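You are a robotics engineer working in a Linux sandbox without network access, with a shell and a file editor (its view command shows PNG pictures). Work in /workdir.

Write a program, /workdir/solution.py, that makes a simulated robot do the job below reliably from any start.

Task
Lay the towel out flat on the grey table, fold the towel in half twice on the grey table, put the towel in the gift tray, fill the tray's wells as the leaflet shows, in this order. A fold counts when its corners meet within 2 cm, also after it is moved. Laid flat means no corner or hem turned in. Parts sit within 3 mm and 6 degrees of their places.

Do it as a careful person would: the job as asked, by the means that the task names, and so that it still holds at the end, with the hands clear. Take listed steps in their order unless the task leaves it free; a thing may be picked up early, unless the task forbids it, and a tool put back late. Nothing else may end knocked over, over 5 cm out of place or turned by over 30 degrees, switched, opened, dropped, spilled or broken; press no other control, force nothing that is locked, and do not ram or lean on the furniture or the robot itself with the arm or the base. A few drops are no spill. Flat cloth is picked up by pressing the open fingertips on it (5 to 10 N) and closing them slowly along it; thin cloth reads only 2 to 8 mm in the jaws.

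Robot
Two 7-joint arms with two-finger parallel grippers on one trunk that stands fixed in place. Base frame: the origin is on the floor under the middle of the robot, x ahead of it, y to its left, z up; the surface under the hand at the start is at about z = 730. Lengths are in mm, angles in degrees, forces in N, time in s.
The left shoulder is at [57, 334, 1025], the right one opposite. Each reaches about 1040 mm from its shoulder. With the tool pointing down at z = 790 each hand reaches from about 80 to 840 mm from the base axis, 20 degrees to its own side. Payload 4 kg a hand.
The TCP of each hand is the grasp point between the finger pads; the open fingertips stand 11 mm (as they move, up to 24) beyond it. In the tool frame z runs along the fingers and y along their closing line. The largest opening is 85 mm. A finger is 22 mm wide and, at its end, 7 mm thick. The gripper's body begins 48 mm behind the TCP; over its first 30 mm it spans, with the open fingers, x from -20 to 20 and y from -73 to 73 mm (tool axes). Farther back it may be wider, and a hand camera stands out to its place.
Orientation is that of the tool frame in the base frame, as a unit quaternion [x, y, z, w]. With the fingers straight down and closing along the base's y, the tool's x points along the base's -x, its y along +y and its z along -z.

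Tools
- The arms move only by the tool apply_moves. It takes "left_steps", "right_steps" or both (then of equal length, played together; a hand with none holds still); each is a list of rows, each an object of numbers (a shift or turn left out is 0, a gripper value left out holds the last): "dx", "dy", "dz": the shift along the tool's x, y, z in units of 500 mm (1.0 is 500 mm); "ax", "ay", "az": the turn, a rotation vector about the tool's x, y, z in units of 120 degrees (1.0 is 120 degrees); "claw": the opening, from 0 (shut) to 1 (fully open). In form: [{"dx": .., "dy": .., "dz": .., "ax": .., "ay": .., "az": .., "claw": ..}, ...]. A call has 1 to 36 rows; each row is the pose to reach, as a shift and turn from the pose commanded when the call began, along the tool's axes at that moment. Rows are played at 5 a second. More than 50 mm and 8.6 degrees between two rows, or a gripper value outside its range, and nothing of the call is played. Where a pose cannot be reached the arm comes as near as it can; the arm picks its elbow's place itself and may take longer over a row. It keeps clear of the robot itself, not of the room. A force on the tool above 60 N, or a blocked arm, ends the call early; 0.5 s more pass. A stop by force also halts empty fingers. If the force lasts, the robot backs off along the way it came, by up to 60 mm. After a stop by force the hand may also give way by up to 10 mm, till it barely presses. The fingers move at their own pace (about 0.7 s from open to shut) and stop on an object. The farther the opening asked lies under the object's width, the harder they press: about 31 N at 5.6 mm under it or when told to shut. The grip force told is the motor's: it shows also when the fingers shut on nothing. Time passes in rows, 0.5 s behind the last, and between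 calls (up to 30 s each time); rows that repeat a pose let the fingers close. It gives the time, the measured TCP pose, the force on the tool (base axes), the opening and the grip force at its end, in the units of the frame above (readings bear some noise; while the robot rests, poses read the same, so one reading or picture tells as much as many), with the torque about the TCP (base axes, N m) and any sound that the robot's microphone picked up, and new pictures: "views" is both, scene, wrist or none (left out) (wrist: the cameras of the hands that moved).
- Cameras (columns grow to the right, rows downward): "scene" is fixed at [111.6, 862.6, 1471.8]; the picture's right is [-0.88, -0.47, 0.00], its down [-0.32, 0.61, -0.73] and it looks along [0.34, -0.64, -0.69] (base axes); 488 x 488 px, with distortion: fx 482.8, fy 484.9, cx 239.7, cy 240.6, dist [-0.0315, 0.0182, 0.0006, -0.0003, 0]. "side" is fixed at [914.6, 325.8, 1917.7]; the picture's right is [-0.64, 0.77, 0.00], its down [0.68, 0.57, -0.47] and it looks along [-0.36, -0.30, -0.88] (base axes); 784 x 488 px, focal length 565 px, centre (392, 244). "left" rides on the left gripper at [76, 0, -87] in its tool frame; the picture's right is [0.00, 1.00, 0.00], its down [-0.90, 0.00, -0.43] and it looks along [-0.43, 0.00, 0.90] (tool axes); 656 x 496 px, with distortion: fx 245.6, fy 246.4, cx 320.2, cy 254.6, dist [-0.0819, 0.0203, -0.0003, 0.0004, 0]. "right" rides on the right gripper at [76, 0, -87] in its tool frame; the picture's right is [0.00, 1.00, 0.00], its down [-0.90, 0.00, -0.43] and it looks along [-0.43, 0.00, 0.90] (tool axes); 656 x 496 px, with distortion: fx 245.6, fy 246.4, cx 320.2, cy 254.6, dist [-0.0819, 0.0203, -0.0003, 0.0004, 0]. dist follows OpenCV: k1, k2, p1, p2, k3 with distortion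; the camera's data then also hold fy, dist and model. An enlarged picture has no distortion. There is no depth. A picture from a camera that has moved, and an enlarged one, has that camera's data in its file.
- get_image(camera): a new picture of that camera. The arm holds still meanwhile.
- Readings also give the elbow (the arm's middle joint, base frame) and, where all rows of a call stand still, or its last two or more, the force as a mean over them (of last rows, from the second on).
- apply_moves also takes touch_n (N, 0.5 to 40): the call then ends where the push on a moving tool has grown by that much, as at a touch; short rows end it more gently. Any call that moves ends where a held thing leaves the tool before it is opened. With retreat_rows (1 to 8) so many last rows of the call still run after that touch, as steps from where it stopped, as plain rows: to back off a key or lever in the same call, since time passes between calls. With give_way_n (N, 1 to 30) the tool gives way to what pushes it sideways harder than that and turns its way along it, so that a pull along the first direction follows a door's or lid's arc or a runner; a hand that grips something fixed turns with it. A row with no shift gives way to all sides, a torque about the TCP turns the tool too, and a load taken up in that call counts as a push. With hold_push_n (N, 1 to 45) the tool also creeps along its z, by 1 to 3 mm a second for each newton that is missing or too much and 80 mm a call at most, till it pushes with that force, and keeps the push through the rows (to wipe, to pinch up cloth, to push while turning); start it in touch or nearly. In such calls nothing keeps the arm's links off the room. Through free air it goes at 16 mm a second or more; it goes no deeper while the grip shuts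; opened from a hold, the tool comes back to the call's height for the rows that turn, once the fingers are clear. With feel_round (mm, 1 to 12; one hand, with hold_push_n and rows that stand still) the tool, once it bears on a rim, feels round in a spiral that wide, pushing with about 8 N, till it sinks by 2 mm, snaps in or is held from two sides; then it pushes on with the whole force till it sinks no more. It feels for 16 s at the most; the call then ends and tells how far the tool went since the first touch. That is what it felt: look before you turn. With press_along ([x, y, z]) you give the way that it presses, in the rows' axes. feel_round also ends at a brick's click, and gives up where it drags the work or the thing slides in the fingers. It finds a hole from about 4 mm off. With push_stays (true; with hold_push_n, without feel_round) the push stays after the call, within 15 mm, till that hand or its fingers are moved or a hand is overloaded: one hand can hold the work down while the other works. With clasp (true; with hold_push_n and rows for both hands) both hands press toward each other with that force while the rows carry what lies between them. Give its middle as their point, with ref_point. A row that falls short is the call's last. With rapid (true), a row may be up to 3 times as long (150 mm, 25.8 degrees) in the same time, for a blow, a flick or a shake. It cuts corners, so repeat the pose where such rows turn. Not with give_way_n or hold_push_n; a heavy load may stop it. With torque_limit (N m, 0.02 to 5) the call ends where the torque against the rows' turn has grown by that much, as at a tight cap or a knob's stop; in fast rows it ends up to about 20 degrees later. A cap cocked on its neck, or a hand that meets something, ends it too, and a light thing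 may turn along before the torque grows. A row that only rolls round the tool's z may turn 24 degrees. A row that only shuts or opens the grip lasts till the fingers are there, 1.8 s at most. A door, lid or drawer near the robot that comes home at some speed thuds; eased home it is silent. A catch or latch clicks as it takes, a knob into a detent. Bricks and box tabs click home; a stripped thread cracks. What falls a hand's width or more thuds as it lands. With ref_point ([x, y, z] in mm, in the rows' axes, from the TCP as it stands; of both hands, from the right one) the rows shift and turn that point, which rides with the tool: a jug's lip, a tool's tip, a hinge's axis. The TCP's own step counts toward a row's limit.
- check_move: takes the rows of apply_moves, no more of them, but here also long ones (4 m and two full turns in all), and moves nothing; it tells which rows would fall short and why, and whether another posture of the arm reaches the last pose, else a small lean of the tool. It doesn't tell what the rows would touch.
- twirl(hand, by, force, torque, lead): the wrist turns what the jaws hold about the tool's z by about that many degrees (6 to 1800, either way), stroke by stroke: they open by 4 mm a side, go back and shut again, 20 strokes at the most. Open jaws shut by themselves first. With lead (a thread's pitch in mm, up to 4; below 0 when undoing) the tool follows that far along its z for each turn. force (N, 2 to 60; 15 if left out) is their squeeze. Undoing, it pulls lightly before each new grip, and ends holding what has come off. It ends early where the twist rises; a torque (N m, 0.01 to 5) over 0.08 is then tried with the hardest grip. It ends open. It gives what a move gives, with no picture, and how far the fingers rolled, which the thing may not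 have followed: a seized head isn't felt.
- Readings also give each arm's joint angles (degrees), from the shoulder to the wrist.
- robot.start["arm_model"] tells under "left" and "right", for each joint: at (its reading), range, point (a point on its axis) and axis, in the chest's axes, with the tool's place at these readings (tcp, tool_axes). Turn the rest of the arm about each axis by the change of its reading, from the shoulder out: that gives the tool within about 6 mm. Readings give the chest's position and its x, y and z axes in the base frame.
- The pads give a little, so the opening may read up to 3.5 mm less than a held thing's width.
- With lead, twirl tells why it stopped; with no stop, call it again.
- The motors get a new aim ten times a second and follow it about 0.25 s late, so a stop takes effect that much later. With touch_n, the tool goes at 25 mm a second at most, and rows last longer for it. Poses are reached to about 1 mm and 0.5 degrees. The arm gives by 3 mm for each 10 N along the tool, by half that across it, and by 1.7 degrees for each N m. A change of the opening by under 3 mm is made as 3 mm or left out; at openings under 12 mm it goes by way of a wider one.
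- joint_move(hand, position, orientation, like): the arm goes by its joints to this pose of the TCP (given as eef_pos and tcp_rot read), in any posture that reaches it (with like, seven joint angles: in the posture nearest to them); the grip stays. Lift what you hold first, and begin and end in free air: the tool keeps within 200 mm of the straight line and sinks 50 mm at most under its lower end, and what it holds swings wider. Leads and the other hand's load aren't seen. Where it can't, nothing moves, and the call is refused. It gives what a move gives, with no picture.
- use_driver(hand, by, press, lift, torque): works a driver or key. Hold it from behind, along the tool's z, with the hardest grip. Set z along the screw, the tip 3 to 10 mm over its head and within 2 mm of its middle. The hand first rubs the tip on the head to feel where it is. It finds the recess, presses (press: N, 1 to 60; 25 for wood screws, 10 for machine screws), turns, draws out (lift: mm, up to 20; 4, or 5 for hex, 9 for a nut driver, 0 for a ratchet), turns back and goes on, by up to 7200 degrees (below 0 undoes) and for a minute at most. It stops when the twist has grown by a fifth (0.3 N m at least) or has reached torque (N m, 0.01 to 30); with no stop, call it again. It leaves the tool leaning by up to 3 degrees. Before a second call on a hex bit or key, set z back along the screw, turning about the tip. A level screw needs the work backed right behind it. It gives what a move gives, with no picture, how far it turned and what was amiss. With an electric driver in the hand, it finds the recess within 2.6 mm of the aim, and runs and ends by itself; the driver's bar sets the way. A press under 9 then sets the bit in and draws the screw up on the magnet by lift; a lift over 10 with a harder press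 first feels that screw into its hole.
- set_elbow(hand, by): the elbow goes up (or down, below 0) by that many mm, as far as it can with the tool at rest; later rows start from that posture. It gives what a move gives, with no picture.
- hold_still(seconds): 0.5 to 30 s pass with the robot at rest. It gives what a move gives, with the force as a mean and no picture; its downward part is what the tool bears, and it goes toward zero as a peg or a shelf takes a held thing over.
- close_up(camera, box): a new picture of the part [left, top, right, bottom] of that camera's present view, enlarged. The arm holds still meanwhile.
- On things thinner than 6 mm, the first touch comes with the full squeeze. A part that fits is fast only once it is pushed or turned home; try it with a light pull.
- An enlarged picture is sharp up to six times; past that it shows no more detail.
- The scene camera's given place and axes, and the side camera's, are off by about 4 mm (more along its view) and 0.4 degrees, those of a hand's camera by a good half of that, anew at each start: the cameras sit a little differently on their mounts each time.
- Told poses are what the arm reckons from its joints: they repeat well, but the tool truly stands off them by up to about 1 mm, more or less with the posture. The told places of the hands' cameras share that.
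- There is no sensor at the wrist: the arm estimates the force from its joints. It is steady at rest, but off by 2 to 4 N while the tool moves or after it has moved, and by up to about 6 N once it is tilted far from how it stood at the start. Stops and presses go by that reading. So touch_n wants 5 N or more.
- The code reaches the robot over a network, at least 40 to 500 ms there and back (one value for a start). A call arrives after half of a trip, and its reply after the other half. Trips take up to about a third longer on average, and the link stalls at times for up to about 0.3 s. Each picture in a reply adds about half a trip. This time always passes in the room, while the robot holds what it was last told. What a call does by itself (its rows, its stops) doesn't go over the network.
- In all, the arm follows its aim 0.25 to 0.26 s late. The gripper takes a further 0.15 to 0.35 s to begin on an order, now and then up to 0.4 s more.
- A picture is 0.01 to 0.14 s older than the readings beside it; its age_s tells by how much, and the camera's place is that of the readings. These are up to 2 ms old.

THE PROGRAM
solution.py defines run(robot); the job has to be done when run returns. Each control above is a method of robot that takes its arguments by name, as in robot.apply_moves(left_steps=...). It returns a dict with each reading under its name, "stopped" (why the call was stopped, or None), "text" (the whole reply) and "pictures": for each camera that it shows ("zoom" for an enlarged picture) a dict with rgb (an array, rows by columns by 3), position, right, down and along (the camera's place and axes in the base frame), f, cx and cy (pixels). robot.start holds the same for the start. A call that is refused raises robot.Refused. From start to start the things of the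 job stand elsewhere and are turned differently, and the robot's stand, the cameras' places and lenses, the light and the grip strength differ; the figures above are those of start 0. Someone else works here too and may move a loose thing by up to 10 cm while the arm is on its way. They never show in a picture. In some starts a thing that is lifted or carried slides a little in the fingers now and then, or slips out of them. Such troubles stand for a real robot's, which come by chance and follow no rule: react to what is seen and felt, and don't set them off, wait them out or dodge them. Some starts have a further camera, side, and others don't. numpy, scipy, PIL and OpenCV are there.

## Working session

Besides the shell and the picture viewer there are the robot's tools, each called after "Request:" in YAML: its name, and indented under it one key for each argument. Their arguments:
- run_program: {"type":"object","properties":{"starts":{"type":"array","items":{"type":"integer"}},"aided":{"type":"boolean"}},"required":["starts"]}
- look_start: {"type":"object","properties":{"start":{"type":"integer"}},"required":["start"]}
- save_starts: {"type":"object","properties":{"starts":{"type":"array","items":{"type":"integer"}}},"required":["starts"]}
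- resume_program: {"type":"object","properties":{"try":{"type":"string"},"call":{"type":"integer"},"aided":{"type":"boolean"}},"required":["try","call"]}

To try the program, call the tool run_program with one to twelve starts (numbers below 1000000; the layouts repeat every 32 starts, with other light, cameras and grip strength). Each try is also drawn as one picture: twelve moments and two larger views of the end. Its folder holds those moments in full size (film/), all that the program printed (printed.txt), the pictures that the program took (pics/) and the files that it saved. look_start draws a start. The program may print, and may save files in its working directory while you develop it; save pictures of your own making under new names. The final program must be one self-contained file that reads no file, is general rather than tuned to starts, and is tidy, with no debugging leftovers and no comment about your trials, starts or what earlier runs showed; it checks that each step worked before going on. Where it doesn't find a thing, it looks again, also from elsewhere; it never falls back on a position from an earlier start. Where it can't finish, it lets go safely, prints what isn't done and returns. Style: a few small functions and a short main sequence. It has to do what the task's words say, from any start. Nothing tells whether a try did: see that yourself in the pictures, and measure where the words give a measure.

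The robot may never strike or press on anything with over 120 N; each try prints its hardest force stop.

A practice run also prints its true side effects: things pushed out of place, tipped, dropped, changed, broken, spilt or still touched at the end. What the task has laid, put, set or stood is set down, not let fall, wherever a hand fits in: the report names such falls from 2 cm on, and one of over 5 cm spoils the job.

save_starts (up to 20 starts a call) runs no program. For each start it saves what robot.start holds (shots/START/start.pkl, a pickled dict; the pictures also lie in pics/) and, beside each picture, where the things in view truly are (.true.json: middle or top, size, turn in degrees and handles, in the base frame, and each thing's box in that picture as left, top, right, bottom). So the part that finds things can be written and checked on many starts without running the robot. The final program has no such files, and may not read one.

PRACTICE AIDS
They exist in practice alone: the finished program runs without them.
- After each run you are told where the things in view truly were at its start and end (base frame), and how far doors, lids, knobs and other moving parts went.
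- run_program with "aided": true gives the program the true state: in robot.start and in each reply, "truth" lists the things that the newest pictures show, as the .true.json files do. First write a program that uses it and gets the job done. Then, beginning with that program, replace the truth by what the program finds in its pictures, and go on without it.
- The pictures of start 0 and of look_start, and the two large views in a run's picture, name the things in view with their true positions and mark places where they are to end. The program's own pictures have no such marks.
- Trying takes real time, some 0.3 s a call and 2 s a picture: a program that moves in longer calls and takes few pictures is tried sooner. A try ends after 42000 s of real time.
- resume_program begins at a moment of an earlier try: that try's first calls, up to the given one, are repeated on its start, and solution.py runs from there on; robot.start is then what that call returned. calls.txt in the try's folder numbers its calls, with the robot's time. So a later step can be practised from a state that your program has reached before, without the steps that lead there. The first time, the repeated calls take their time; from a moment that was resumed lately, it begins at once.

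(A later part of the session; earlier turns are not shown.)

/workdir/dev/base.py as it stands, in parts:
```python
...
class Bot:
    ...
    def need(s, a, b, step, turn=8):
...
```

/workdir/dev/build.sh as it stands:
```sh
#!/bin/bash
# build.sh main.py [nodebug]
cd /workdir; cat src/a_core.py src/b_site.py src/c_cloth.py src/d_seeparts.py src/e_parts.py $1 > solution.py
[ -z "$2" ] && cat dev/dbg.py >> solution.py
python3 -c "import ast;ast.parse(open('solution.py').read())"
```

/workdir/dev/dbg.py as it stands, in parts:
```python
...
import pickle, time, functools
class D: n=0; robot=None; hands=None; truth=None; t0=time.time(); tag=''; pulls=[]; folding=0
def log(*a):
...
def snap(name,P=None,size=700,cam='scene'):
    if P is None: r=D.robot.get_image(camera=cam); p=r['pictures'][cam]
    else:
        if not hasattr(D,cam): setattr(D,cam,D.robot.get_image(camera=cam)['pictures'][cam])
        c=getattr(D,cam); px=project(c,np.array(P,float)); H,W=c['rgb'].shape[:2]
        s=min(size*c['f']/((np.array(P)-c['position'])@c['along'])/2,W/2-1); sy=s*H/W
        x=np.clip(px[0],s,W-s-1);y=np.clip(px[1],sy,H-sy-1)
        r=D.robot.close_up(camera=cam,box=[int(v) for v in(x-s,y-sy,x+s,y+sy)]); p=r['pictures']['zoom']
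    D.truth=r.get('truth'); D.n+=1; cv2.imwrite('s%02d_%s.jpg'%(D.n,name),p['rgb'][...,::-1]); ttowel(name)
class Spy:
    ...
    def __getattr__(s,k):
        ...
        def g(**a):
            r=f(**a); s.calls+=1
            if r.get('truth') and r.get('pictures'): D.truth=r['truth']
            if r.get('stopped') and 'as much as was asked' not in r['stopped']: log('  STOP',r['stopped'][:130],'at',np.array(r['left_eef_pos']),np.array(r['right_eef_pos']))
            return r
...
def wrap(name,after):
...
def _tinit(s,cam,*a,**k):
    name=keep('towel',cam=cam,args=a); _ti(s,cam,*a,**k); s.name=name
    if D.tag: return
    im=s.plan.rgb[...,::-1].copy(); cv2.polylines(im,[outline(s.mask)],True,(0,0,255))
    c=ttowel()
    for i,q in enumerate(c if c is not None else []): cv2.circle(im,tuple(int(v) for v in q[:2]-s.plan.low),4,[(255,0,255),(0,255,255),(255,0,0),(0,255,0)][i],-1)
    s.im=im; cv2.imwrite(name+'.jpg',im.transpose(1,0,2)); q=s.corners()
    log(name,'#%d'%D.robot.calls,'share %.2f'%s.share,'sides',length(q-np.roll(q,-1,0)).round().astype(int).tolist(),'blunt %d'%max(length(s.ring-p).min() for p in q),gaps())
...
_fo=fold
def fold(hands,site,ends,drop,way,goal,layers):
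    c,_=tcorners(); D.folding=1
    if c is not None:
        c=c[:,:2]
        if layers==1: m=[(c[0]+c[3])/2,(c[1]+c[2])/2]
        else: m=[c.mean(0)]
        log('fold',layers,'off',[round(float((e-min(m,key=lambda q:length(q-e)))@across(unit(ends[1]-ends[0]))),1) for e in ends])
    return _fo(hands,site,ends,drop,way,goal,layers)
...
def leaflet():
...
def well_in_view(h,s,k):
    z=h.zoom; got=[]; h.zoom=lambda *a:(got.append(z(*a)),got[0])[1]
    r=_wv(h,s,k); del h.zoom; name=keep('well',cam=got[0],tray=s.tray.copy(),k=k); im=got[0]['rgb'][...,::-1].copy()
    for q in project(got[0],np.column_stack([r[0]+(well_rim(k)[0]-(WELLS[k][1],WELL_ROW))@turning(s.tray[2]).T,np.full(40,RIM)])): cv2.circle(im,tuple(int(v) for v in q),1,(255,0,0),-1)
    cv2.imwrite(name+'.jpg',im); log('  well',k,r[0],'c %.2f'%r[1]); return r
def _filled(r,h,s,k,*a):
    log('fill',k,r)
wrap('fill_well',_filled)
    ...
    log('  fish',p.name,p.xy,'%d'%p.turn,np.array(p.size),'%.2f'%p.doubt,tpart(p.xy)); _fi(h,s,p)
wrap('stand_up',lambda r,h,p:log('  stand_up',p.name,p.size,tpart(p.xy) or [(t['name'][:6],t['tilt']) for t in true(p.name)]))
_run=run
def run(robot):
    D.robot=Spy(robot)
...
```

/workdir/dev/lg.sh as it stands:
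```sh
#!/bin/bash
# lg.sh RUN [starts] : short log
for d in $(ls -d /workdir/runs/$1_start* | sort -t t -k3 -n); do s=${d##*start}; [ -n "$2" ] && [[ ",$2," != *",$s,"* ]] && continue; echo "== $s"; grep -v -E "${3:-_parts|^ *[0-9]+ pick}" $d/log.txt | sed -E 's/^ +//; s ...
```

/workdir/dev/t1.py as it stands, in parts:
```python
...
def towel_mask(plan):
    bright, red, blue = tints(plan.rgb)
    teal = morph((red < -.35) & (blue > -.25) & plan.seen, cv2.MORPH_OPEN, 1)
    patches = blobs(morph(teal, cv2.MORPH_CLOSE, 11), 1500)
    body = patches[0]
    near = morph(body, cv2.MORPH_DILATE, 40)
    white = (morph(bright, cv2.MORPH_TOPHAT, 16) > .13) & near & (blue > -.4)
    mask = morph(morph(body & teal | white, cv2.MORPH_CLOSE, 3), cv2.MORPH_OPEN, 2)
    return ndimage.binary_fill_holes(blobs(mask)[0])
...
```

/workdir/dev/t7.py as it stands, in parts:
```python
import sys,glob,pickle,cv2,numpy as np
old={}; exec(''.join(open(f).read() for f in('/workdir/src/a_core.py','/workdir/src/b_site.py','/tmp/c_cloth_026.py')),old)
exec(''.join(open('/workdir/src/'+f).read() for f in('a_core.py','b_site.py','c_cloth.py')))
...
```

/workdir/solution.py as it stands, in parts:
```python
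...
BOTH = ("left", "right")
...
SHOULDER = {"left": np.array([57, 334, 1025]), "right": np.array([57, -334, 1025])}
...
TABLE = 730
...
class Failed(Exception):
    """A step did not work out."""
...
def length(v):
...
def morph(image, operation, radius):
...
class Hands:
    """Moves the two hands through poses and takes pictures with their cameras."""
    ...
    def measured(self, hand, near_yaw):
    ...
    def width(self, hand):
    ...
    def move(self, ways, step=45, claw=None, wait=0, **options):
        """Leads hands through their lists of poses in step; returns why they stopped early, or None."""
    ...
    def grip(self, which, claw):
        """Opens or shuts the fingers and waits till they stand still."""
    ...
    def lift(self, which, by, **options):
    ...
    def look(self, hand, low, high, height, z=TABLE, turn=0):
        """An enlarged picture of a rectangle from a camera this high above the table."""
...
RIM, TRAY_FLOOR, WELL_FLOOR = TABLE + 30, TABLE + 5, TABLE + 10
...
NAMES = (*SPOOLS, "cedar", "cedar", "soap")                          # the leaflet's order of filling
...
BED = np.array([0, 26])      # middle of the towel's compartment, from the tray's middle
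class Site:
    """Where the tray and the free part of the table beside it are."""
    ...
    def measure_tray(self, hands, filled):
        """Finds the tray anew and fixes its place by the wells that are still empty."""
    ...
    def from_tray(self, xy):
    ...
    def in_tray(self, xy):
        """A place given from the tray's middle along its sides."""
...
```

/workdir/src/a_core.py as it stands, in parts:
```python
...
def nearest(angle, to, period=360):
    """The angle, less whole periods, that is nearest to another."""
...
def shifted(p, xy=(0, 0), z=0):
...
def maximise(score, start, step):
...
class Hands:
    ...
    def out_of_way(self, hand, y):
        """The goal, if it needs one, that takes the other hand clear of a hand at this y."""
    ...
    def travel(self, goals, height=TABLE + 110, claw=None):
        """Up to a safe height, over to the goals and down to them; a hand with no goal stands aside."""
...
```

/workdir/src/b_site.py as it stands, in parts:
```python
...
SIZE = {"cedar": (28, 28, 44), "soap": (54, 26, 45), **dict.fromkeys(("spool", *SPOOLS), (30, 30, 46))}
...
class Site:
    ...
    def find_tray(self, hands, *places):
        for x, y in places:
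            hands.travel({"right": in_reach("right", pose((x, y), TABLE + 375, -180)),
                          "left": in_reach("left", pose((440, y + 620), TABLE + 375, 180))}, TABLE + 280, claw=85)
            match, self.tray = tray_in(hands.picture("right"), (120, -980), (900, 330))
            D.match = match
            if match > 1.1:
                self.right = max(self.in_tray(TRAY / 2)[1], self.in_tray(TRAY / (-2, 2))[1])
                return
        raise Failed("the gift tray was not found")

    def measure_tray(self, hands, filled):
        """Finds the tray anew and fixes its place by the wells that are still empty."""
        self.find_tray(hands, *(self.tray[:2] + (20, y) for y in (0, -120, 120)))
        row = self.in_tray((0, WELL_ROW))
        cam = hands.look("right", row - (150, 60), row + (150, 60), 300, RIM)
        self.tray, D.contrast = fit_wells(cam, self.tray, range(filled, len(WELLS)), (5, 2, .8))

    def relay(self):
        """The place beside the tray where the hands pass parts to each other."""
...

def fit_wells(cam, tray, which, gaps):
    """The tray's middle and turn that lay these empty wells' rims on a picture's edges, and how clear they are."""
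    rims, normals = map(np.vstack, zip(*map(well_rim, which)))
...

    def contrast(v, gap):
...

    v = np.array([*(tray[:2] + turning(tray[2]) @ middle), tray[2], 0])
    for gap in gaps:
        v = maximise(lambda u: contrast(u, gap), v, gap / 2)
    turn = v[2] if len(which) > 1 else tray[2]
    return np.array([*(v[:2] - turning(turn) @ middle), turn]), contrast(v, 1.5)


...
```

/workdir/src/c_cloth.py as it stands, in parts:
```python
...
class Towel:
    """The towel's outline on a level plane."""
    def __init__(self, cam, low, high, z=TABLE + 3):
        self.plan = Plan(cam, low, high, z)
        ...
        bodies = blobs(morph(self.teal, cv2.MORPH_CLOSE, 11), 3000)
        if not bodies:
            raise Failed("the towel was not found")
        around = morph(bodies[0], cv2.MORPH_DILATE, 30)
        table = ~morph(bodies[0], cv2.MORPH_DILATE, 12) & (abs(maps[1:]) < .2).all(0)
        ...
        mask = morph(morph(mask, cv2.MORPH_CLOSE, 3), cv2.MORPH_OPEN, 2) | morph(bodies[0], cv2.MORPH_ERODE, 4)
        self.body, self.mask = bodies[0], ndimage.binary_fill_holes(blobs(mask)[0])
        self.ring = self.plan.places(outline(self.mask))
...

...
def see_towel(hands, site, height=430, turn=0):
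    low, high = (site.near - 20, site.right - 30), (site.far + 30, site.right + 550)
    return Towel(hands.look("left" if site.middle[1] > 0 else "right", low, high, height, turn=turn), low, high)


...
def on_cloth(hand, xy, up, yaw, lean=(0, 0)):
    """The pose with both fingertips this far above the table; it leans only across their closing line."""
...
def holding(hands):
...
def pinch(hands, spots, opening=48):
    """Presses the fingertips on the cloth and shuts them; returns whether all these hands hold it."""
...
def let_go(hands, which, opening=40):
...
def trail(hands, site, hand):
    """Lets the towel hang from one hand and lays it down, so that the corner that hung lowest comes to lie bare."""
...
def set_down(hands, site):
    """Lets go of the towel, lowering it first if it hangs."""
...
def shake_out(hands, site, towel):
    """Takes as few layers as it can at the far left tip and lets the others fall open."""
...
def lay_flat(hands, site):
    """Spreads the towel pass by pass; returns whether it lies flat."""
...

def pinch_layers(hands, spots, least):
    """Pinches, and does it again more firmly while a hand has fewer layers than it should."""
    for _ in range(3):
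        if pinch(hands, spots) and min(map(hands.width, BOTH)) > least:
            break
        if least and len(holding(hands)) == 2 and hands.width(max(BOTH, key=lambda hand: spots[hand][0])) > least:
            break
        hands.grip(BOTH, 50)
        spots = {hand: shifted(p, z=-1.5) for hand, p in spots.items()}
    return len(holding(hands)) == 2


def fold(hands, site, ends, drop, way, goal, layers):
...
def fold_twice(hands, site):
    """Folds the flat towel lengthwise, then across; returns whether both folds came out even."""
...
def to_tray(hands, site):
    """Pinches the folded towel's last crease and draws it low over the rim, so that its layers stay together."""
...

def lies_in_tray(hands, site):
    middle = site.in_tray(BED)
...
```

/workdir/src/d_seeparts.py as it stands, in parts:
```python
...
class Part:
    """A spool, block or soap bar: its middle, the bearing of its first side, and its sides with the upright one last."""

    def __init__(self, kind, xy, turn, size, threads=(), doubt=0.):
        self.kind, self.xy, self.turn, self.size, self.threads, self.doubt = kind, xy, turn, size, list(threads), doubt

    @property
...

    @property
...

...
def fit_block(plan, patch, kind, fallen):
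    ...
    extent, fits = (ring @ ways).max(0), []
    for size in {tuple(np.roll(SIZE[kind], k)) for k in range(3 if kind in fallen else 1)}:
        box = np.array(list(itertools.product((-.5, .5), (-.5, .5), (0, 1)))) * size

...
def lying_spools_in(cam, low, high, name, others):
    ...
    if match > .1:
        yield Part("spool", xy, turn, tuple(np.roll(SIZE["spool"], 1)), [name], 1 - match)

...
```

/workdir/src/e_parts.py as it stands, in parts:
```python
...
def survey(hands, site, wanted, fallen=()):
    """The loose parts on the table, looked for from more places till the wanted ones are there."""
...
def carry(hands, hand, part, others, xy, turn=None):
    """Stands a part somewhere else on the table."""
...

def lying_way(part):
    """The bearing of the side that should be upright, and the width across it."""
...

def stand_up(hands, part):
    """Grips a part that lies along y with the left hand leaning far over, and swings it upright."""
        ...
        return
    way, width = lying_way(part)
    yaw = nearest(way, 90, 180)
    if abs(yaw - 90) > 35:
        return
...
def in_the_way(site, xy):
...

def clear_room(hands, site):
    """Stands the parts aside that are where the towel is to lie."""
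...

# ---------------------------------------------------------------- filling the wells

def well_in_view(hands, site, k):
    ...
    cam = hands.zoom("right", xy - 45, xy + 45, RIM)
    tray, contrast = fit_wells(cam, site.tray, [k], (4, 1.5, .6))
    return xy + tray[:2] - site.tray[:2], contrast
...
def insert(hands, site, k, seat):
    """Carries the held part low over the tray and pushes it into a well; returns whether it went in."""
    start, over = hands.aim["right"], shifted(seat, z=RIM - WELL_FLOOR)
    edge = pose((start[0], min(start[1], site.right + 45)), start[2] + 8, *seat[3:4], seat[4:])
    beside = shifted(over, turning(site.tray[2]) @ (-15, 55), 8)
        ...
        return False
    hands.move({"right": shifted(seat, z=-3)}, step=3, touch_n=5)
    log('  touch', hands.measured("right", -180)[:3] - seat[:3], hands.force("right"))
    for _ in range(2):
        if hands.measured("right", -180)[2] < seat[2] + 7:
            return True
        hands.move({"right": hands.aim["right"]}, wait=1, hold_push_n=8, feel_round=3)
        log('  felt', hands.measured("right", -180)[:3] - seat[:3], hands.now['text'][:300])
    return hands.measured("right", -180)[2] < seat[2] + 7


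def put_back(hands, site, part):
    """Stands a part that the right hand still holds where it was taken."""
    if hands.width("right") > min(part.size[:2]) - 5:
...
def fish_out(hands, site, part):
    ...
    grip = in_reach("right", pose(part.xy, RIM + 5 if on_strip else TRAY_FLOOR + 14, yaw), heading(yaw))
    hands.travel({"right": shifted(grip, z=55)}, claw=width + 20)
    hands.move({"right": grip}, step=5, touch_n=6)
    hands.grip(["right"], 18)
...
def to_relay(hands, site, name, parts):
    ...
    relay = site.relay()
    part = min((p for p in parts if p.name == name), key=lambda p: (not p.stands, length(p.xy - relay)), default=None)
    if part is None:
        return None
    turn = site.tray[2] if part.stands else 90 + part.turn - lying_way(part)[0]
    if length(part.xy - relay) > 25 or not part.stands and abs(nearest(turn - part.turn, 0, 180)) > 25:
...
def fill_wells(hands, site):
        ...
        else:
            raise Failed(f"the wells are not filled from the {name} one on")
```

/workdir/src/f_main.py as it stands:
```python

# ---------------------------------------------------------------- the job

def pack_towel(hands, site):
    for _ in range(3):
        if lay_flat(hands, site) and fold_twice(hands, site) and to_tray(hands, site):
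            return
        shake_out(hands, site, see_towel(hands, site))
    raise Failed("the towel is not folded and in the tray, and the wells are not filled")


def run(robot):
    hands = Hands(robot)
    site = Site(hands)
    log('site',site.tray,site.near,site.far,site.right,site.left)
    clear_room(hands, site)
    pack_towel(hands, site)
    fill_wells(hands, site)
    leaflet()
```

```bash
cd /workdir; dev/lg.sh 033 1 '_parts|  well' | cut -c1-200 | head -70
```

```text
== 1
298 tray [477.4,-374.9,-0.2] match 1.15 contrast 1.00
300 s01 0.25 [141,219,189,196] blunt 37 open 0.22 
300 in tray True [[144.8,175.6],[92.8,114.8]]
376 fill 0 False
382 tray [477.3,-374.8,-0.2] match 1.15 contrast 1.00
389 fish teal [488.3,-341.8] 90 [46,30,30] 0.63 ('teal m',[483.0,-342.0,753.0],177.0,89)
451 stand_up teal (np.int64(46),np.int64(30),np.int64(30)) []
511 touch [1.0,0.4,20.8] [0.2,-0.7,0.7]
511 STOP stopped in row 2 (right hand): it sank and bears again,or is held from two sides; the commanded pose is now the measured one at [380.1,503.7,1043.9] [360.6,-491.8,794.5]
518 felt [-1.3,-1.9,1.0] clock: 518.3
left_eef_pos: [380.1,503.7,1043.9]
left_tcp_rot: [1.0,0.002,0.0,0.003]
left_contact_force: [-0.6,0.4,0.3]
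left_mean force: [-0.49,0.25,0.22]
left_moment: [-0.09,-0.07,0.06]
left_width: 85.3
left_gripper_force: 0.0
left_joint angles: [-35.4,8.9,-7.7,97.4,1.0,74.0,27.4]
l
521 fill 0 True
579 fill 1 False
585 tray [475.6,-375.9,0.1] match 1.13 contrast 1.00
592 fish spool [385.1,-295.1] 0 [30,30,46] 0.00 ('yellow',[383.0,-295.0,758.0],-82.0,0)
669 touch [0.9,0.2,0.4] [-0.9,-0.2,1.6]
672 fill 1 True
719 STOP stopped in row 10 (right hand): the held thing left the tool; the commanded pose is now the measured one at [380.7,500.2,1044.0] [471.2,-256.8,825.6]
729 fill 2 False
735 tray [476.0,-375.8,0.2] match 1.15 contrast 0.99
813 touch [0.0,-0.1,3.7] [-0.2,-0.9,2.2]
816 fill 2 True
826 STOP stopped in row 14 (left hand): the held thing left the tool; the commanded pose is now the measured one at [497.1,106.6,824.7] [442.6,-491.1,867.2]
899 fill 3 False
905 tray [476.4,-375.9,0.1] match 1.14 contrast 1.00
910 fish cedar [470.7,-292.7] 5 [44,28,28] 0.62 ('cedar ',[469.0,-291.0,755.0],-91.0,91)
951 SHORT l [456,80,746,90,0,0] at [458,76,760,90] s: [[1.0,0.0,0.0005],[0.0,1.0,0.0],[-0.0005,0.0,1.0]]
1021 touch [1.1,-0.2,-2.1] [0.6,-0.3,1.8]
1024 fill 3 True
1053 stand_up cedar (np.int64(28),np.int64(44),np.int64(28)) ('cedar ',[457.0,81.0,744.0],-156.0,90)
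1082 stand_up cedar (np.int64(28),np.int64(44),np.int64(28)) ('cedar ',[458.0,80.0,744.0],-136.0,90)
1111 stand_up cedar (np.int64(28),np.int64(44),np.int64(28)) ('cedar ',[457.0,81.0,744.0],162.0,90)
1160 stand_up cedar (np.int64(44),np.int64(28),np.int64(28)) ('cedar ',[459.0,79.0,752.0],-89.0,0)
1211 fill 4 False
1220 tray [477.0,-375.8,0.0] match 1.10 contrast 1.00
1225 fish cedar [449.7,-374.0] 4 [28,28,44] 0.57 ('cedar ',[449.0,-374.0,761.0],-84.0,1)
1243 SHORT r [456,80,759,-176,0,0] at [455,9,821,-176] arm can: row 20 (row 20: the arm would meet the other arm; short by 24.0 mm and 0.0 degrees) right joints allow a turn about the tool's z of: [0.
1293 stand_up cedar (np.int64(28),np.int64(44),np.int64(28)) ('cedar ',[458.0,81.0,752.0],-90.0,0)
1346 touch [0.4,-0.5,16.8] [0.4,0.2,1.2]
1346 STOP stopped in row 2 (right hand): it sank and bears again,or is held from two sides; the commanded pose is now the measured one at [380.2,498.2,1044.5] [524.1,-491.2,790.0]
1350 felt [0.1,-0.5,-1.5] clock: 1349.5
left_eef_pos: [380.2,498.2,1044.5]
left_tcp_rot: [1.0,-0.001,0.001,-0.002]
left_contact_force: [-0.7,-0.4,-0.3]
left_mean force: [-0.61,-0.4,-0.44]
left_moment: [0.1,-0.09,0.17]
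left_width: 85.3
left_gripper_force: 0.0
left_joint angles: [-21.2,7.9,7.6,98.3,-0.9,73.7,2
1352 fill 4 True
1390 fill 5 False
1404 tray [486.1,-375.9,0.0] match 1.13 contrast 0.44
1433 fill 5 False
1447 tray [483.0,-376.2,0.0] match 1.14 contrast 0.48
1493 fill 5 False
1506 tray [483.0,-375.7,0.0] match 1.13 contrast 0.48
1511 fish soap [503.1,-254.0] 90 [45,54,26] 1.13 ('soap b',[502.0,-256.0,760.0],-90.0,37)
1558 stand_up soap (np.int64(45),np.int64(54),np.int64(26)) ('soap b',[457.0,101.0,752.0],-90.0,0)
1575 fill 5 False
1589 tray [483.3,-376.3,0.0] match 1.13 contrast 0.46
1605 fill 5 False
```

```bash
cd /workdir; dev/lg.sh 033 1 '_parts|^left|^l$' | cut -c1-150 | awk '$1>1352' | head -40; cd dev; python3 tm.py 033 _well 0.4 -15,None
```

```text
== 1
1373 well 5 [575.4,-488.7] c 0.99
1379 well 5 [576.2,-492.6] c 0.93
1390 fill 5 False
1404 tray [486.1,-375.9,0.0] match 1.13 contrast 0.44
1427 well 5 [589.8,-488.5] c 0.62
1433 well 5 [590.3,-492.5] c 0.12
1433 fill 5 False
1447 tray [483.0,-376.2,0.0] match 1.14 contrast 0.48
1457 well 5 [575.3,-488.4] c 1.00
1463 well 5 [576.5,-492.5] c 0.91
1493 fill 5 False
1506 tray [483.0,-375.7,0.0] match 1.13 contrast 0.48
1511 fish soap [503.1,-254.0] 90 [45,54,26] 1.13 ('soap b',[502.0,-256.0,760.0],-90.0,37)
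1558 stand_up soap (np.int64(45),np.int64(54),np.int64(26)) ('soap b',[457.0,101.0,752.0],-90.0,0)
1569 well 5 [589.7,-488.3] c 0.62
1575 well 5 [576.6,-492.7] c 0.90
1575 fill 5 False
1589 tray [483.3,-376.3,0.0] match 1.13 contrast 0.46
1599 well 5 [590.2,-488.4] c 0.62
1605 well 5 [576.5,-492.5] c 0.92
1605 fill 5 False
1618 tray [476.8,-375.5,0.0] match 1.10 contrast 1.00
1628 well 5 [575.3,-488.8] c 0.99
1634 well 5 [576.2,-492.6] c 0.91
1661 well 5 [581.7,-489.6] c 0.64
1666 touch [0.7,-0.1,-0.2] [0.2,0.6,4.3]
1668 fill 5 True
1668 END real 1249
```

View /workdir/dev/m.png

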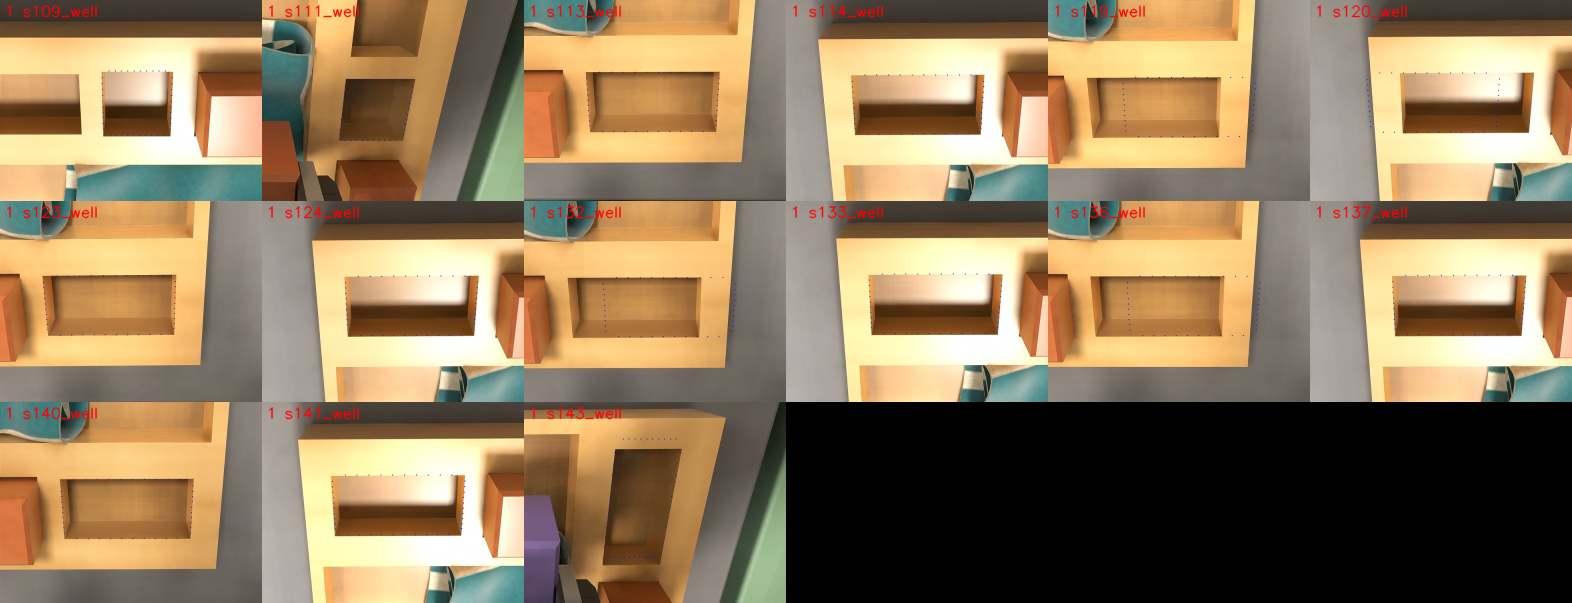

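```bash
cd /workdir; dev/lg.sh 033 1 '^left|^l$' | cut -c1-170 | awk '($1>1352&&$1<1392)||($1>925&&$1<965)' | head; python3 - <<'E'
a=open('src/b_site.py').read()
a=a.replace('''    for gap in gaps:
        v = maximise(lambda u: contrast(u, gap), v, gap / 2)
''','''    v = max((v + (x, y, 0, 0) for x, y in itertools.product(range(-16, 17, 2), repeat=2)), key=lambda u: contrast(u, 2.5))
    for gap in (2.5, 1.2, .6):
        v = maximise(lambda u: contrast(u, gap), v, gap / 2)
''').replace("def fit_wells(cam, tray, which, gaps):","def fit_wells(cam, tray, which):").replace(", (5, 2, .8))",")").replace("match > 1.1","match > 1")
open('src/b_site.py','w').write(a)
a=open('src/d_seeparts.py').read()
a=a.replace('''    for size in {tuple(np.roll(SIZE[kind], k)) for k in range(3 if kind in fallen else 1)}:
''','''    wide, deep, high = SIZE[kind]
    for size in {SIZE[kind], (high, wide, deep), (high, deep, wide)} if kind in fallen else [SIZE[kind]]:
''').replace('tuple(np.roll(SIZE["spool"], 1))','SIZE["spool"][::-1]')
a=a.replace('''    """A spool, block or soap bar: its middle, the bearing of its first side, and its sides with the upright one last."""
''','''    """A spool, block or soap bar: its middle, the bearing of its first side, and its sides with the upright one last.

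    The first side of a part that lies is the one that should be upright.
    """
''')
open('src/d_seeparts.py','w').write(a)
a=open('src/e_parts.py').read()
a=a.replace(", [k], (4, 1.5, .6))",", [k])")
i=a.index('def lying_way'); j=a.index('def stand_up')
a=a[:i]+a[j:]
a=a.replace('''    way, width = lying_way(part)
    yaw = nearest(way, 90, 180)
''','''    yaw, width = nearest(part.turn, 90, 180), part.size[1]
''').replace("90 + part.turn - lying_way(part)[0]","90")
a=a.replace('''    hands.travel({"right": shifted(grip, z=55)}, claw=width + 20)
''','''    hands.travel({"right": shifted(grip, z=55), **hands.out_of_way("right", site.relay()[1])}, claw=width + 20)
''')
open('src/e_parts.py','w').write(a)
E
cat > /tmp/f.py <<'E'
import sys,glob,pickle,cv2,numpy as np,time
exec(''.join(open('/workdir/src/'+f).read() for f in('a_core.py','b_site.py')))
R={}
for f in sorted(glob.glob('/workdir/runs/03[13]*/s*_well.pkl')):
    d=pickle.load(open(f,'rb')); k=d['k']; o=[]
    for off in ((0,0),(8,-5),(-9,6)):
        t,c=fit_wells(d['cam'],d['tray']+(*off,0),[k]); o.append(t[:2])
    R.setdefault(k,[]).append('%.1f/%.2f'%(np.ptp(o,axis=0).max(),c))
for k in R: print(k,*R[k])
E
python3 /tmp/f.py
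```

```text
932 s58_parts cedar_LYING95(454,77)[ce 3] cedar(346,437)[ce 3] 
936 s59_parts soap(708,176)[so 1] 
940 s60_parts cedar(346,434)[ce 1] 
951 SHORT l [456,80,746,90,0,0] at [458,76,760,90] s: [[1.0,0.0,0.0005],[0.0,1.0,0.0],[-0.0005,0.0,1.0]]
956 s61_parts teal(358,-493)[te 4] yellow(400,-493)[ye 3] cream(442,-493)[cr 3] 
964 s63_parts soap(708,176)[so 1] 
1356 s112_parts soap(708,178)[so 1] 
1373 well 5 [575.4,-488.7] c 0.99
1379 well 5 [576.2,-492.6] c 0.93
1383 s115_parts soap(493,82)[so 4] 
0 0.0/1.00 0.1/0.78 0.0/1.00 0.0/1.00 0.0/0.70 0.0/1.00 0.0/0.81 0.0/1.00
1 0.0/1.00 0.0/0.89 0.0/0.99 0.0/1.00 0.1/0.77 0.0/1.00 0.0/0.85 0.0/0.99
2 0.0/1.00 0.0/0.90 0.0/1.00 0.0/1.00 0.0/0.87 0.0/0.99 0.0/0.85 0.0/1.00
3 0.2/1.00 0.0/0.95 0.0/1.00 0.0/0.95 0.1/1.00 0.0/0.95 0.0/1.00
4 0.7/1.00 0.0/0.94 0.0/1.00 0.0/1.00 0.1/0.97
5 0.0/0.99 0.0/0.93 14.4/1.00 0.0/0.90 0.0/1.00 0.0/0.91 0.0/0.99 0.0/0.90 0.0/0.99 0.0/0.92 0.0/0.99 0.0/0.91 0.0/0.98
```

```bash
cd /workdir; python3 - <<'E'
a=open('src/e_parts.py').read()
i=a.index('def clear_room'); j=a.index('# ---------------------------------------------------------------- filling')
a=a[:i]+'''def stand_aside(hands, site, part, parts):
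    """Carries a part to the roomiest place nearby that the towel does not need."""
    others = [p for p in parts if p is not part]
    places = map(np.array, itertools.product(np.arange(site.near + 50, site.near + 560, 15),
                                             np.arange(site.right + 380, site.left - 45, 15)))
    places = [xy for xy in places if not in_the_way(site, xy - 20) and 290 < length(xy - SHOULDER["left"][:2]) < 700]
    xy = max(places, key=lambda xy: min([80] + [length(xy - p.xy) for p in others]) - length(xy - part.xy) / 30)
    return carry(hands, "left", part, others, xy)


def clear_room(hands, site):
    """Stands the parts aside that are where the towel is to lie."""
    parts, fallen = survey(hands, site, NAMES), set()
    for _ in range(12):
        part = next((p for p in parts if in_the_way(site, p.xy)), None)
        if part is None:
            return
        if not stand_aside(hands, site, part, parts):
            fallen.add(part.name)
            parts = survey(hands, site, NAMES, fallen)
    raise Failed("no room could be made for the towel")


'''+a[j:]
a=a.replace("key=lambda p: (not p.stands, length(p.xy - relay)), default=None)\n    if part is None:\n        return None\n",
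"key=lambda p: length(p.xy - relay), default=None)\n    crowding = [p for p in parts if p is not part and length(p.xy - relay) < 85]\n    if part is None or not all(stand_aside(hands, site, p, parts) for p in crowding):\n        return None\n")
i=a.index('    hands.move({"right": shifted(seat, z=-3)}'); j=a.index('def put_back')
a=a[:i]+'''    hands.move({"right": shifted(seat, z=-3)}, step=3, touch_n=5)
    for tries_left in (2, 1, 0):
        if abs(hands.width("right") - width) > 3:
            return False
        if hands.measured("right", -180)[2] < seat[2] + 7:
            return True
        if tries_left:
            hands.move({"right": hands.aim["right"]}, wait=1, hold_push_n=8, feel_round=3)
    return False


'''+a[j:]
a=a.replace('''    start, over = hands.aim["right"], shifted(seat, z=RIM - WELL_FLOOR)
''','''    start, over, width = hands.aim["right"], shifted(seat, z=RIM - WELL_FLOOR), hands.width("right")
''')
a=a.replace('''raise Failed(f"the wells are not filled from the {name} one on")''','''raise Failed(f"well {k + 1} ({name}) and those after it are still empty")''')
open('src/e_parts.py','w').write(a)

a=open('src/c_cloth.py').read()
i=a.index('def pinch_layers'); j=a.index('def fold(')
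a=a[:i]+'''def pinch_layers(hands, spots, least):
    """Pinches, and does it again more firmly while the far hand, at the open side, holds too thin a wad."""
    far = max(BOTH, key=lambda hand: spots[hand][0])
    for deeper in (0, 1.5, 3):
        if deeper:
            hands.grip(BOTH, 50)
        if pinch(hands, {hand: shifted(p, z=-deeper) for hand, p in spots.items()}) and hands.width(far) > least:
            break
    return len(holding(hands)) == 2


'''+a[j:]
i=a.index('def lies_in_tray')
a=a[:i]+'''def towel_at_tray(hands, site):
    middle = site.in_tray(BED)
    return Towel(hands.look("right", middle - 180, middle + 180, 330), middle - 180, middle + 180, TRAY_FLOOR + 8)


def lies_in_tray(hands, site):
    towel = towel_at_tray(hands, site)
    if towel.mask is None:
        return False
    body = site.from_tray(towel.plan.xy[towel.body]) - BED
    sides = np.sort(cv2.minAreaRect(body.astype(np.float32))[1])
    D.sides = sides, abs(body).max(0)
    return (abs(body).max(0) < (142, 120)).all() and (sides > (130, 168)).all() and (sides < (172, 228)).all()


def out_of_tray(hands, site):
    """Lifts a towel that lies badly in the tray, or on its rim, back onto the table."""
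    towel = towel_at_tray(hands, site)
    if towel.mask is not None:
        places = towel.plan.xy[morph(towel.body, cv2.MORPH_ERODE, 8)]
        places = places[(abs(site.from_tray(places) - BED) < (95, 85)).all(-1)]
        if len(places):
            xy = places[places[:, 1].argmax()]
            if any(pinch(hands, {"right": on_cloth("right", xy, up, -90)}) for up in (10, 6)):
                hands.lift(["right"], 300, step=25)
                trail(hands, site, "right")
            set_down(hands, site)
            site.measure_tray(hands, 0)


'''
# a missing towel is looked for again from elsewhere
a=a.replace('''        if not bodies:
            raise Failed("the towel was not found")
        around =''','''        self.mask = None
        if bodies:
            self.trace(bodies[0], maps)

    def trace(self, body, maps):
        """Adds the pale stripes and hems to the teal body."""
        around =''').replace("bodies[0], cv2","body, cv2").replace("self.body, self.mask = bodies[0],","self.body, self.mask = body,")
a=a.replace('''    low, high = (site.near - 20, site.right - 30), (site.far + 30, site.right + 550)
    return Towel(hands.look("left" if site.middle[1] > 0 else "right", low, high, height, turn=turn), low, high)
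''','''    """The towel on the table, looked for farther afield if it is not where it is worked on."""
    for wider, aside in ((0, 0), (90, 0), (90, 220)):
        low, high = (site.near - 20, site.right - 30 + aside), (site.far + 30 + wider, site.right + 550 + aside)
        towel = Towel(hands.look("left" if low[1] > -275 else "right", low, high, height, turn=turn), low, high)
        if towel.mask is not None:
            return towel
    raise Failed("the towel was not found on the table")
''')
open('src/c_cloth.py','w').write(a)
open('src/f_main.py','w').write('''# ---------------------------------------------------------------- the job

def pack_towel(hands, site):
    """Lays the towel flat, folds it twice and puts it in the tray, beginning anew where a step went wrong."""
    for _ in range(5):
        if lay_flat(hands, site) and fold_twice(hands, site):
            if to_tray(hands, site):
                return
            out_of_tray(hands, site)
        shake_out(hands, site, see_towel(hands, site))
    raise Failed("the towel would not lie flat, fold evenly and stay so in the tray")


def hands_clear(hands):
    """Lowers what a hand still holds till it touches, lets go and lifts both hands."""
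    for hand in BOTH:
        if hands.now[hand + "_gripper_force"] > 5 and hands.width(hand) > 1:
            hands.move({hand: shifted(hands.aim[hand], z=TABLE + 10 - hands.aim[hand][2])}, step=5, touch_n=5)
            let_go(hands, [hand], hands.width(hand) + 25)
        hands.lift([hand], max(1, TABLE + 200 - hands.aim[hand][2]))


def run(robot):
    hands = Hands(robot)
    steps = {"making room": clear_room, "folding and packing the towel": pack_towel, "filling the wells": fill_wells}
    try:
        site = Site(hands)
        for name in list(steps):
            steps[name](hands, site)
            del steps[name]
        print("Done: the folded towel is in the gift tray and the six wells are filled.")
    except (Failed, robot.Refused) as trouble:
        print(f"Not done: {', '.join(steps)} ({trouble}).")
    hands_clear(hands)
''')
a=open('dev/dbg.py').read()
a=a.replace("    if D.tag: return\n","    if D.tag or s.mask is None: return\n")
a=a.replace("_run=run\n","""_si=Site.__init__
def _sinit(s,h): _si(s,h); log('site',s.tray,'%.2f'%D.match,s.near,s.far,s.right,s.left)
Site.__init__=_sinit
wrap('hands_clear',lambda r,h:leaflet())
wrap('out_of_tray',lambda r,*a:log('  out_of_tray'))
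wrap('insert',lambda r,h,s,k,seat:log('  insert',k,r,h.measured('right',-180)[:3]-seat[:3]))
_run=run
""").replace("'as much as was asked' not in r['stopped']: log('  STOP',r['stopped'][:130],","'as much as was asked' not in r['stopped']: log('  STOP',r['stopped'].split(';')[0][11:],")
a=a.replace("log('fill',k,r)","r or log('fill',k,r)").replace("log('  well',k,r[0],'c %.2f'%r[1]); return r","r[1]>.65 or log('  well',k,r[0],'c %.2f'%r[1]); return r").replace("p.name,p.size,tpart","p.name,tpart").replace("p=r['pictures'][cam]","p=r['pictures'][cam]")
a=a.replace("class D: n=0;","class D: sides=0; n=0;")
open('dev/dbg.py','w').write(a)
E
dev/build.sh src/f_main.py; python3 -c "
import solution"
```

```text
(no output)
```

Request:
run_program:
  starts: [2,9,11,12,17,19]
  aided: true

```text
start 2: the program ran to its end; ended at 1459 s after 639 calls; force stops 0; side effects: none; picture: runs/034_start2/film.png
truly, at the start (base frame, mm): towel middle [548.0, 311.0, 758.0], its own corners [[507.0, 412.0, 740.0], [512.0, 295.0, 731.0], [506.0, 214.0, 732.0], [636.0, 366.0, 735.0]], 18% lying open; grey table top [665.0, 205.0, 730.0], turned -90.0 degrees; gift tray top [525.0, -99.0, 735.0], turned -90.0 degrees; cedar block middle [736.0, 401.0, 752.0], turned -174.0 degrees; cedar block middle [609.0, 543.0, 752.0], turned 125.0 degrees; soap bar middle [431.0, 669.0, 752.0], turned -126.0 degrees; teal mending spool middle [667.0, 510.0, 753.0], turned 28.0 degrees; yellow mending spool middle [651.0, 598.0, 753.0], turned 160.0 degrees; cream mending spool middle [449.0, 567.0, 753.0], turned 78.0 degrees; gift tray middle [525.0, -125.0, 745.0], turned -90.0 degrees
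truly, at the end (base frame, mm): towel middle [522.0, 521.0, 744.0], its own corners [[490.0, 454.0, 731.0], [519.0, 474.0, 766.0], [517.0, 412.0, 734.0], [522.0, 563.0, 731.0]], 21% lying open; grey table top [665.0, 205.0, 730.0], turned -90.0 degrees; gift tray top [525.0, -99.0, 735.0], turned -90.0 degrees; cedar block middle [671.0, 668.0, 752.0], turned -152.0 degrees; cedar block middle [580.0, 637.0, 752.0], turned 134.0 degrees; soap bar middle [431.0, 669.0, 752.0], turned -126.0 degrees; teal mending spool middle [385.0, 608.0, 753.0], turned 51.0 degrees; yellow mending spool middle [651.0, 598.0, 753.0], turned 160.0 degrees; cream mending spool middle [491.0, 608.0, 753.0], turned 80.0 degrees; hand wheel middle [400.0, -410.0, 761.0], turned 90.0 degrees; thumb nut middle [400.0, -480.0, 736.0], turned -90.0 degrees; stretcher middle [580.0, -382.0, 747.0], turned 0.0 degrees; gift tray middle [525.0, -125.0, 745.0], turned -90.0 degrees; thumb nut middle [400.0, -540.0, 736.0], turned -90.0 degrees; loom beam middle [574.0, -440.0, 743.0], turned -90.0 degrees; heddle block middle [400.0, -600.0, 762.0], turned -90.0 degrees
Not done: folding and packing the towel, filling the wells (the towel would not lie flat, fold evenly and stay so in the tray).

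start 9: the program ran to its end; ended at 2003 s after 758 calls; force stops 0; side effects: none; picture: runs/034_start9/film.png
truly, at the start (base frame, mm): towel middle [440.0, -19.0, 756.0], its own corners [[423.0, 93.0, 740.0], [387.0, -10.0, 731.0], [370.0, -110.0, 735.0], [486.0, 64.0, 731.0]], 20% lying open; grey table top [515.0, -95.0, 730.0], turned -90.0 degrees; gift tray top [375.0, -399.0, 735.0], turned -90.0 degrees; cedar block middle [297.0, 160.0, 752.0], turned 97.0 degrees; cedar block middle [598.0, 228.0, 752.0], turned 114.0 degrees; soap bar middle [374.0, 186.0, 752.0], turned 32.0 degrees; teal mending spool middle [365.0, 252.0, 753.0], turned 62.0 degrees; yellow mending spool middle [266.0, 329.0, 753.0], turned 153.0 degrees; cream mending spool middle [408.0, 354.0, 753.0], turned -137.0 degrees; gift tray leaflet middle [677.0, -360.0, 863.0], turned -100.0 degrees; gift tray middle [375.0, -425.0, 745.0], turned -90.0 degrees
truly, at the end (base frame, mm): towel middle [329.0, -21.0, 742.0], its own corners [[418.0, 57.0, 731.0], [366.0, -203.0, 738.0], [320.0, 19.0, 743.0], [297.0, 180.0, 731.0]], 39% lying open; grey table top [515.0, -95.0, 730.0], turned -90.0 degrees; gift tray top [375.0, -399.0, 735.0], turned -90.0 degrees; cedar block middle [478.0, 311.0, 752.0], turned 129.0 degrees; cedar block middle [627.0, 220.0, 752.0], turned 114.0 degrees; soap bar middle [568.0, 313.0, 752.0], turned 54.0 degrees; teal mending spool middle [315.0, 322.0, 753.0], turned 60.0 degrees; yellow mending spool middle [266.0, 329.0, 753.0], turned 153.0 degrees; cream mending spool middle [408.0, 354.0, 753.0], turned -137.0 degrees; gift tray middle [375.0, -425.0, 745.0], turned -90.0 degrees; gift tray leaflet middle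 [677.0, -360.0, 863.0], turned -100.0 degrees; stretcher middle [430.0, -682.0, 747.0], turned 0.0 degrees; hand wheel middle [250.0, -710.0, 761.0], turned 90.0 degrees; loom beam middle [424.0, -740.0, 743.0], turned -90.0 degrees; cross rail middle [430.0, -798.0, 736.0], turned 0.0 degrees; thumb nut middle [250.0, -780.0, 736.0], turned -90.0 degrees
Not done: folding and packing the towel, filling the wells (the towel would not lie flat, fold evenly and stay so in the tray).

start 11: the program ran to its end; ended at 1395 s after 579 calls; force stops 0; side effects: none; picture: runs/034_start11/film.png
truly, at the start (base frame, mm): towel middle [471.0, 316.0, 756.0], its own corners [[419.0, 425.0, 735.0], [435.0, 302.0, 731.0], [428.0, 191.0, 733.0], [506.0, 394.0, 736.0]], 20% lying open; grey table top [565.0, 305.0, 730.0], turned -90.0 degrees; gift tray top [425.0, 1.0, 735.0], turned -90.0 degrees; cedar block middle [458.0, 727.0, 752.0], turned -41.0 degrees; cedar block middle [310.0, 525.0, 752.0], turned -30.0 degrees; soap bar middle [491.0, 544.0, 752.0], turned -54.0 degrees; teal mending spool middle [300.0, 594.0, 753.0], turned 26.0 degrees; yellow mending spool middle [681.0, 698.0, 753.0], turned -70.0 degrees; cream mending spool middle [394.0, 652.0, 753.0], turned 168.0 degrees; gift tray middle [425.0, -25.0, 745.0], turned -90.0 degrees; gift tray leaflet middle [707.0, 217.0, 863.0], turned -86.0 degrees
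truly, at the end (base frame, mm): towel middle [424.0, -3.0, 745.0], its own corners [[488.0, 84.0, 746.0], [495.0, 88.0, 736.0], [477.0, 106.0, 748.0], [466.0, 92.0, 752.0]], 23% lying open; grey table top [565.0, 305.0, 730.0], turned -90.0 degrees; gift tray top [424.0, 0.0, 735.0], turned -90.0 degrees; cedar block middle [475.0, -139.0, 762.0], turned -90.0 degrees; cedar block middle [434.0, -140.0, 762.0], turned -91.0 degrees; soap bar middle [525.0, -139.0, 762.0], turned -90.0 degrees; teal mending spool middle [310.0, -141.0, 763.0], turned -43.0 degrees; yellow mending spool middle [352.0, -140.0, 763.0], turned -120.0 degrees; cream mending spool middle [392.0, -140.0, 763.0], turned 105.0 degrees; gift tray middle [424.0, -26.0, 745.0], turned -90.0 degrees; stretcher middle [480.0, -282.0, 747.0], turned 0.0 degrees; loom beam middle [474.0, -340.0, 743.0], turned -90.0 degrees; hand wheel middle [300.0, -310.0, 761.0], turned 90.0 degrees; cross rail middle [480.0, -398.0, 736.0], turned 0.0 degrees; keeper strip middle [480.0, -450.0, 735.0], turned -90.0 degrees; thumb nut middle [300.0, -380.0, 736.0], turned -90.0 degrees
Done: the folded towel is in the gift tray and the six wells are filled.

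start 12: the program ran to its end; ended at 282 s after 179 calls; force stops 0; side effects: none; picture: runs/034_start12/film.png
truly, at the start (base frame, mm): towel middle [399.0, -152.0, 751.0], its own corners [[354.0, -34.0, 731.0], [392.0, -148.0, 733.0], [337.0, -254.0, 736.0], [493.0, -93.0, 731.0]], 23% lying open; grey table top [515.0, -145.0, 730.0], turned -90.0 degrees; gift tray top [375.0, -449.0, 735.0], turned -90.0 degrees; cedar block middle [535.0, 218.0, 752.0], turned -171.0 degrees; cedar block middle [334.0, 240.0, 752.0], turned 19.0 degrees; soap bar middle [699.0, 83.0, 752.0], turned 82.0 degrees; teal mending spool middle [238.0, 108.0, 753.0], turned 129.0 degrees; yellow mending spool middle [597.0, 104.0, 753.0], turned 122.0 degrees; cream mending spool middle [407.0, 266.0, 753.0], turned -132.0 degrees; gift tray middle [375.0, -475.0, 745.0], turned -90.0 degrees; gift tray leaflet middle [684.0, -277.0, 863.0], turned -99.0 degrees
truly, at the end (base frame, mm): towel middle [399.0, -152.0, 751.0], its own corners [[354.0, -34.0, 731.0], [392.0, -148.0, 733.0], [337.0, -254.0, 736.0], [493.0, -93.0, 731.0]], 23% lying open; grey table top [515.0, -145.0, 730.0], turned -90.0 degrees; gift tray top [375.0, -449.0, 735.0], turned -90.0 degrees; cedar block middle [535.0, 218.0, 752.0], turned -171.0 degrees; cedar block middle [334.0, 240.0, 752.0], turned 19.0 degrees; soap bar middle [699.0, 83.0, 752.0], turned 82.0 degrees; teal mending spool middle [489.0, 289.0, 753.0], turned 175.0 degrees; yellow mending spool middle [624.0, 124.0, 753.0], turned 124.0 degrees; cream mending spool middle [407.0, 266.0, 753.0], turned -132.0 degrees; gift tray middle [375.0, -475.0, 745.0], turned -90.0 degrees; gift tray leaflet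 middle [684.0, -277.0, 863.0], turned -99.0 degrees
Not done: making room, folding and packing the towel, filling the wells (no room could be made for the towel).

start 17: the program ran to its end; ended at 418 s after 158 calls; force stops 0; side effects: none; picture: runs/034_start17/film.png
truly, at the start (base frame, mm): towel middle [421.0, -228.0, 754.0], its own corners [[349.0, -118.0, 741.0], [432.0, -259.0, 731.0], [356.0, -314.0, 736.0], [504.0, -179.0, 731.0]], 22% lying open; grey table top [565.0, -295.0, 730.0], turned -90.0 degrees; gift tray top [425.0, -599.0, 735.0], turned -90.0 degrees; cedar block middle [419.0, 82.0, 752.0], turned -85.0 degrees; cedar block middle [448.0, -58.0, 752.0], turned -79.0 degrees; soap bar middle [592.0, 45.0, 752.0], turned 70.0 degrees; teal mending spool middle [289.0, 107.0, 753.0], turned -164.0 degrees; yellow mending spool middle [480.0, 19.0, 753.0], turned 154.0 degrees; cream mending spool middle [301.0, -147.0, 753.0], turned -139.0 degrees; gift tray leaflet middle [733.0, -495.0, 863.0], turned -91.0 degrees; gift tray middle [425.0, -625.0, 745.0], turned -90.0 degrees
truly, at the end (base frame, mm): towel middle [421.0, -228.0, 754.0], its own corners [[349.0, -118.0, 741.0], [432.0, -259.0, 731.0], [356.0, -314.0, 736.0], [504.0, -179.0, 731.0]], 22% lying open; grey table top [565.0, -295.0, 730.0], turned -90.0 degrees; gift tray top [425.0, -599.0, 735.0], turned -90.0 degrees; cedar block middle [419.0, 82.0, 752.0], turned -85.0 degrees; cedar block middle [448.0, -58.0, 752.0], turned -79.0 degrees; soap bar middle [588.0, 114.0, 752.0], turned 77.0 degrees; teal mending spool middle [289.0, 107.0, 753.0], turned -164.0 degrees; yellow mending spool middle [480.0, 19.0, 753.0],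 turned 154.0 degrees; cream mending spool middle [301.0, -147.0, 753.0], turned -139.0 degrees; gift tray middle [425.0, -625.0, 745.0], turned -90.0 degrees; gift tray leaflet middle [733.0, -495.0, 863.0], turned -91.0 degrees
Not done: making room, folding and packing the towel, filling the wells (no room could be made for the towel).

start 19: the program ran to its end; ended at 742 s after 329 calls; force stops 0; side effects: none; picture: runs/034_start19/film.png
truly, at the start (base frame, mm): towel middle [655.0, 48.0, 754.0], its own corners [[632.0, 175.0, 731.0], [611.0, 33.0, 731.0], [566.0, -81.0, 736.0], [753.0, 91.0, 749.0]], 21% lying open; grey table top [715.0, 55.0, 730.0], turned -90.0 degrees; gift tray top [575.0, -249.0, 735.0], turned -90.0 degrees; cedar block middle [525.0, 372.0, 752.0], turned -154.0 degrees; cedar block middle [676.0, 504.0, 752.0], turned -70.0 degrees; soap bar middle [816.0, 382.0, 752.0], turned -81.0 degrees; teal mending spool middle [703.0, 414.0, 753.0], turned 175.0 degrees; yellow mending spool middle [493.0, 306.0, 753.0], turned -145.0 degrees; cream mending spool middle [536.0, 515.0, 753.0], turned -84.0 degrees; gift tray middle [575.0, -275.0, 745.0], turned -90.0 degrees; gift tray leaflet middle [883.0, -95.0, 863.0], turned -77.0 degrees
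truly, at the end (base frame, mm): towel middle [572.0, -258.0, 744.0], its own corners [[642.0, -166.0, 747.0], [630.0, -180.0, 736.0], [655.0, -167.0, 737.0], [647.0, -163.0, 742.0]], 24% lying open; grey table top [715.0, 55.0, 730.0], turned -90.0 degrees; gift tray top [577.0, -249.0, 735.0], turned -91.0 degrees; cedar block middle [583.0, -390.0, 762.0], turned 180.0 degrees; cedar block middle [623.0, -391.0, 762.0], turned -91.0 degrees; soap bar middle [674.0, -393.0, 762.0], turned -91.0 degrees; teal mending spool middle [460.0, -386.0, 763.0], turned 141.0 degrees; yellow mending spool middle [500.0, -388.0, 763.0], turned -169.0 degrees; cream mending spool middle [542.0, -389.0, 763.0], turned -131.0 degrees; gift tray middle [576.0, -275.0, 745.0], turned -91.0 degrees; stretcher middle [630.0, -532.0, 747.0], turned 0.0 degrees; loom beam middle [624.0, -590.0, 743.0], turned -90.0 degrees; hand wheel middle [450.0, -560.0, 761.0], turned 90.0 degrees; cross rail middle [630.0, -648.0, 736.0], turned 0.0 degrees; keeper strip middle [630.0, -700.0, 735.0], turned -90.0 degrees; gift tray leaflet middle [883.0, -95.0, 863.0], turned -77.0 degrees
Done: the folded towel is in the gift tray and the six wells are filled.
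```

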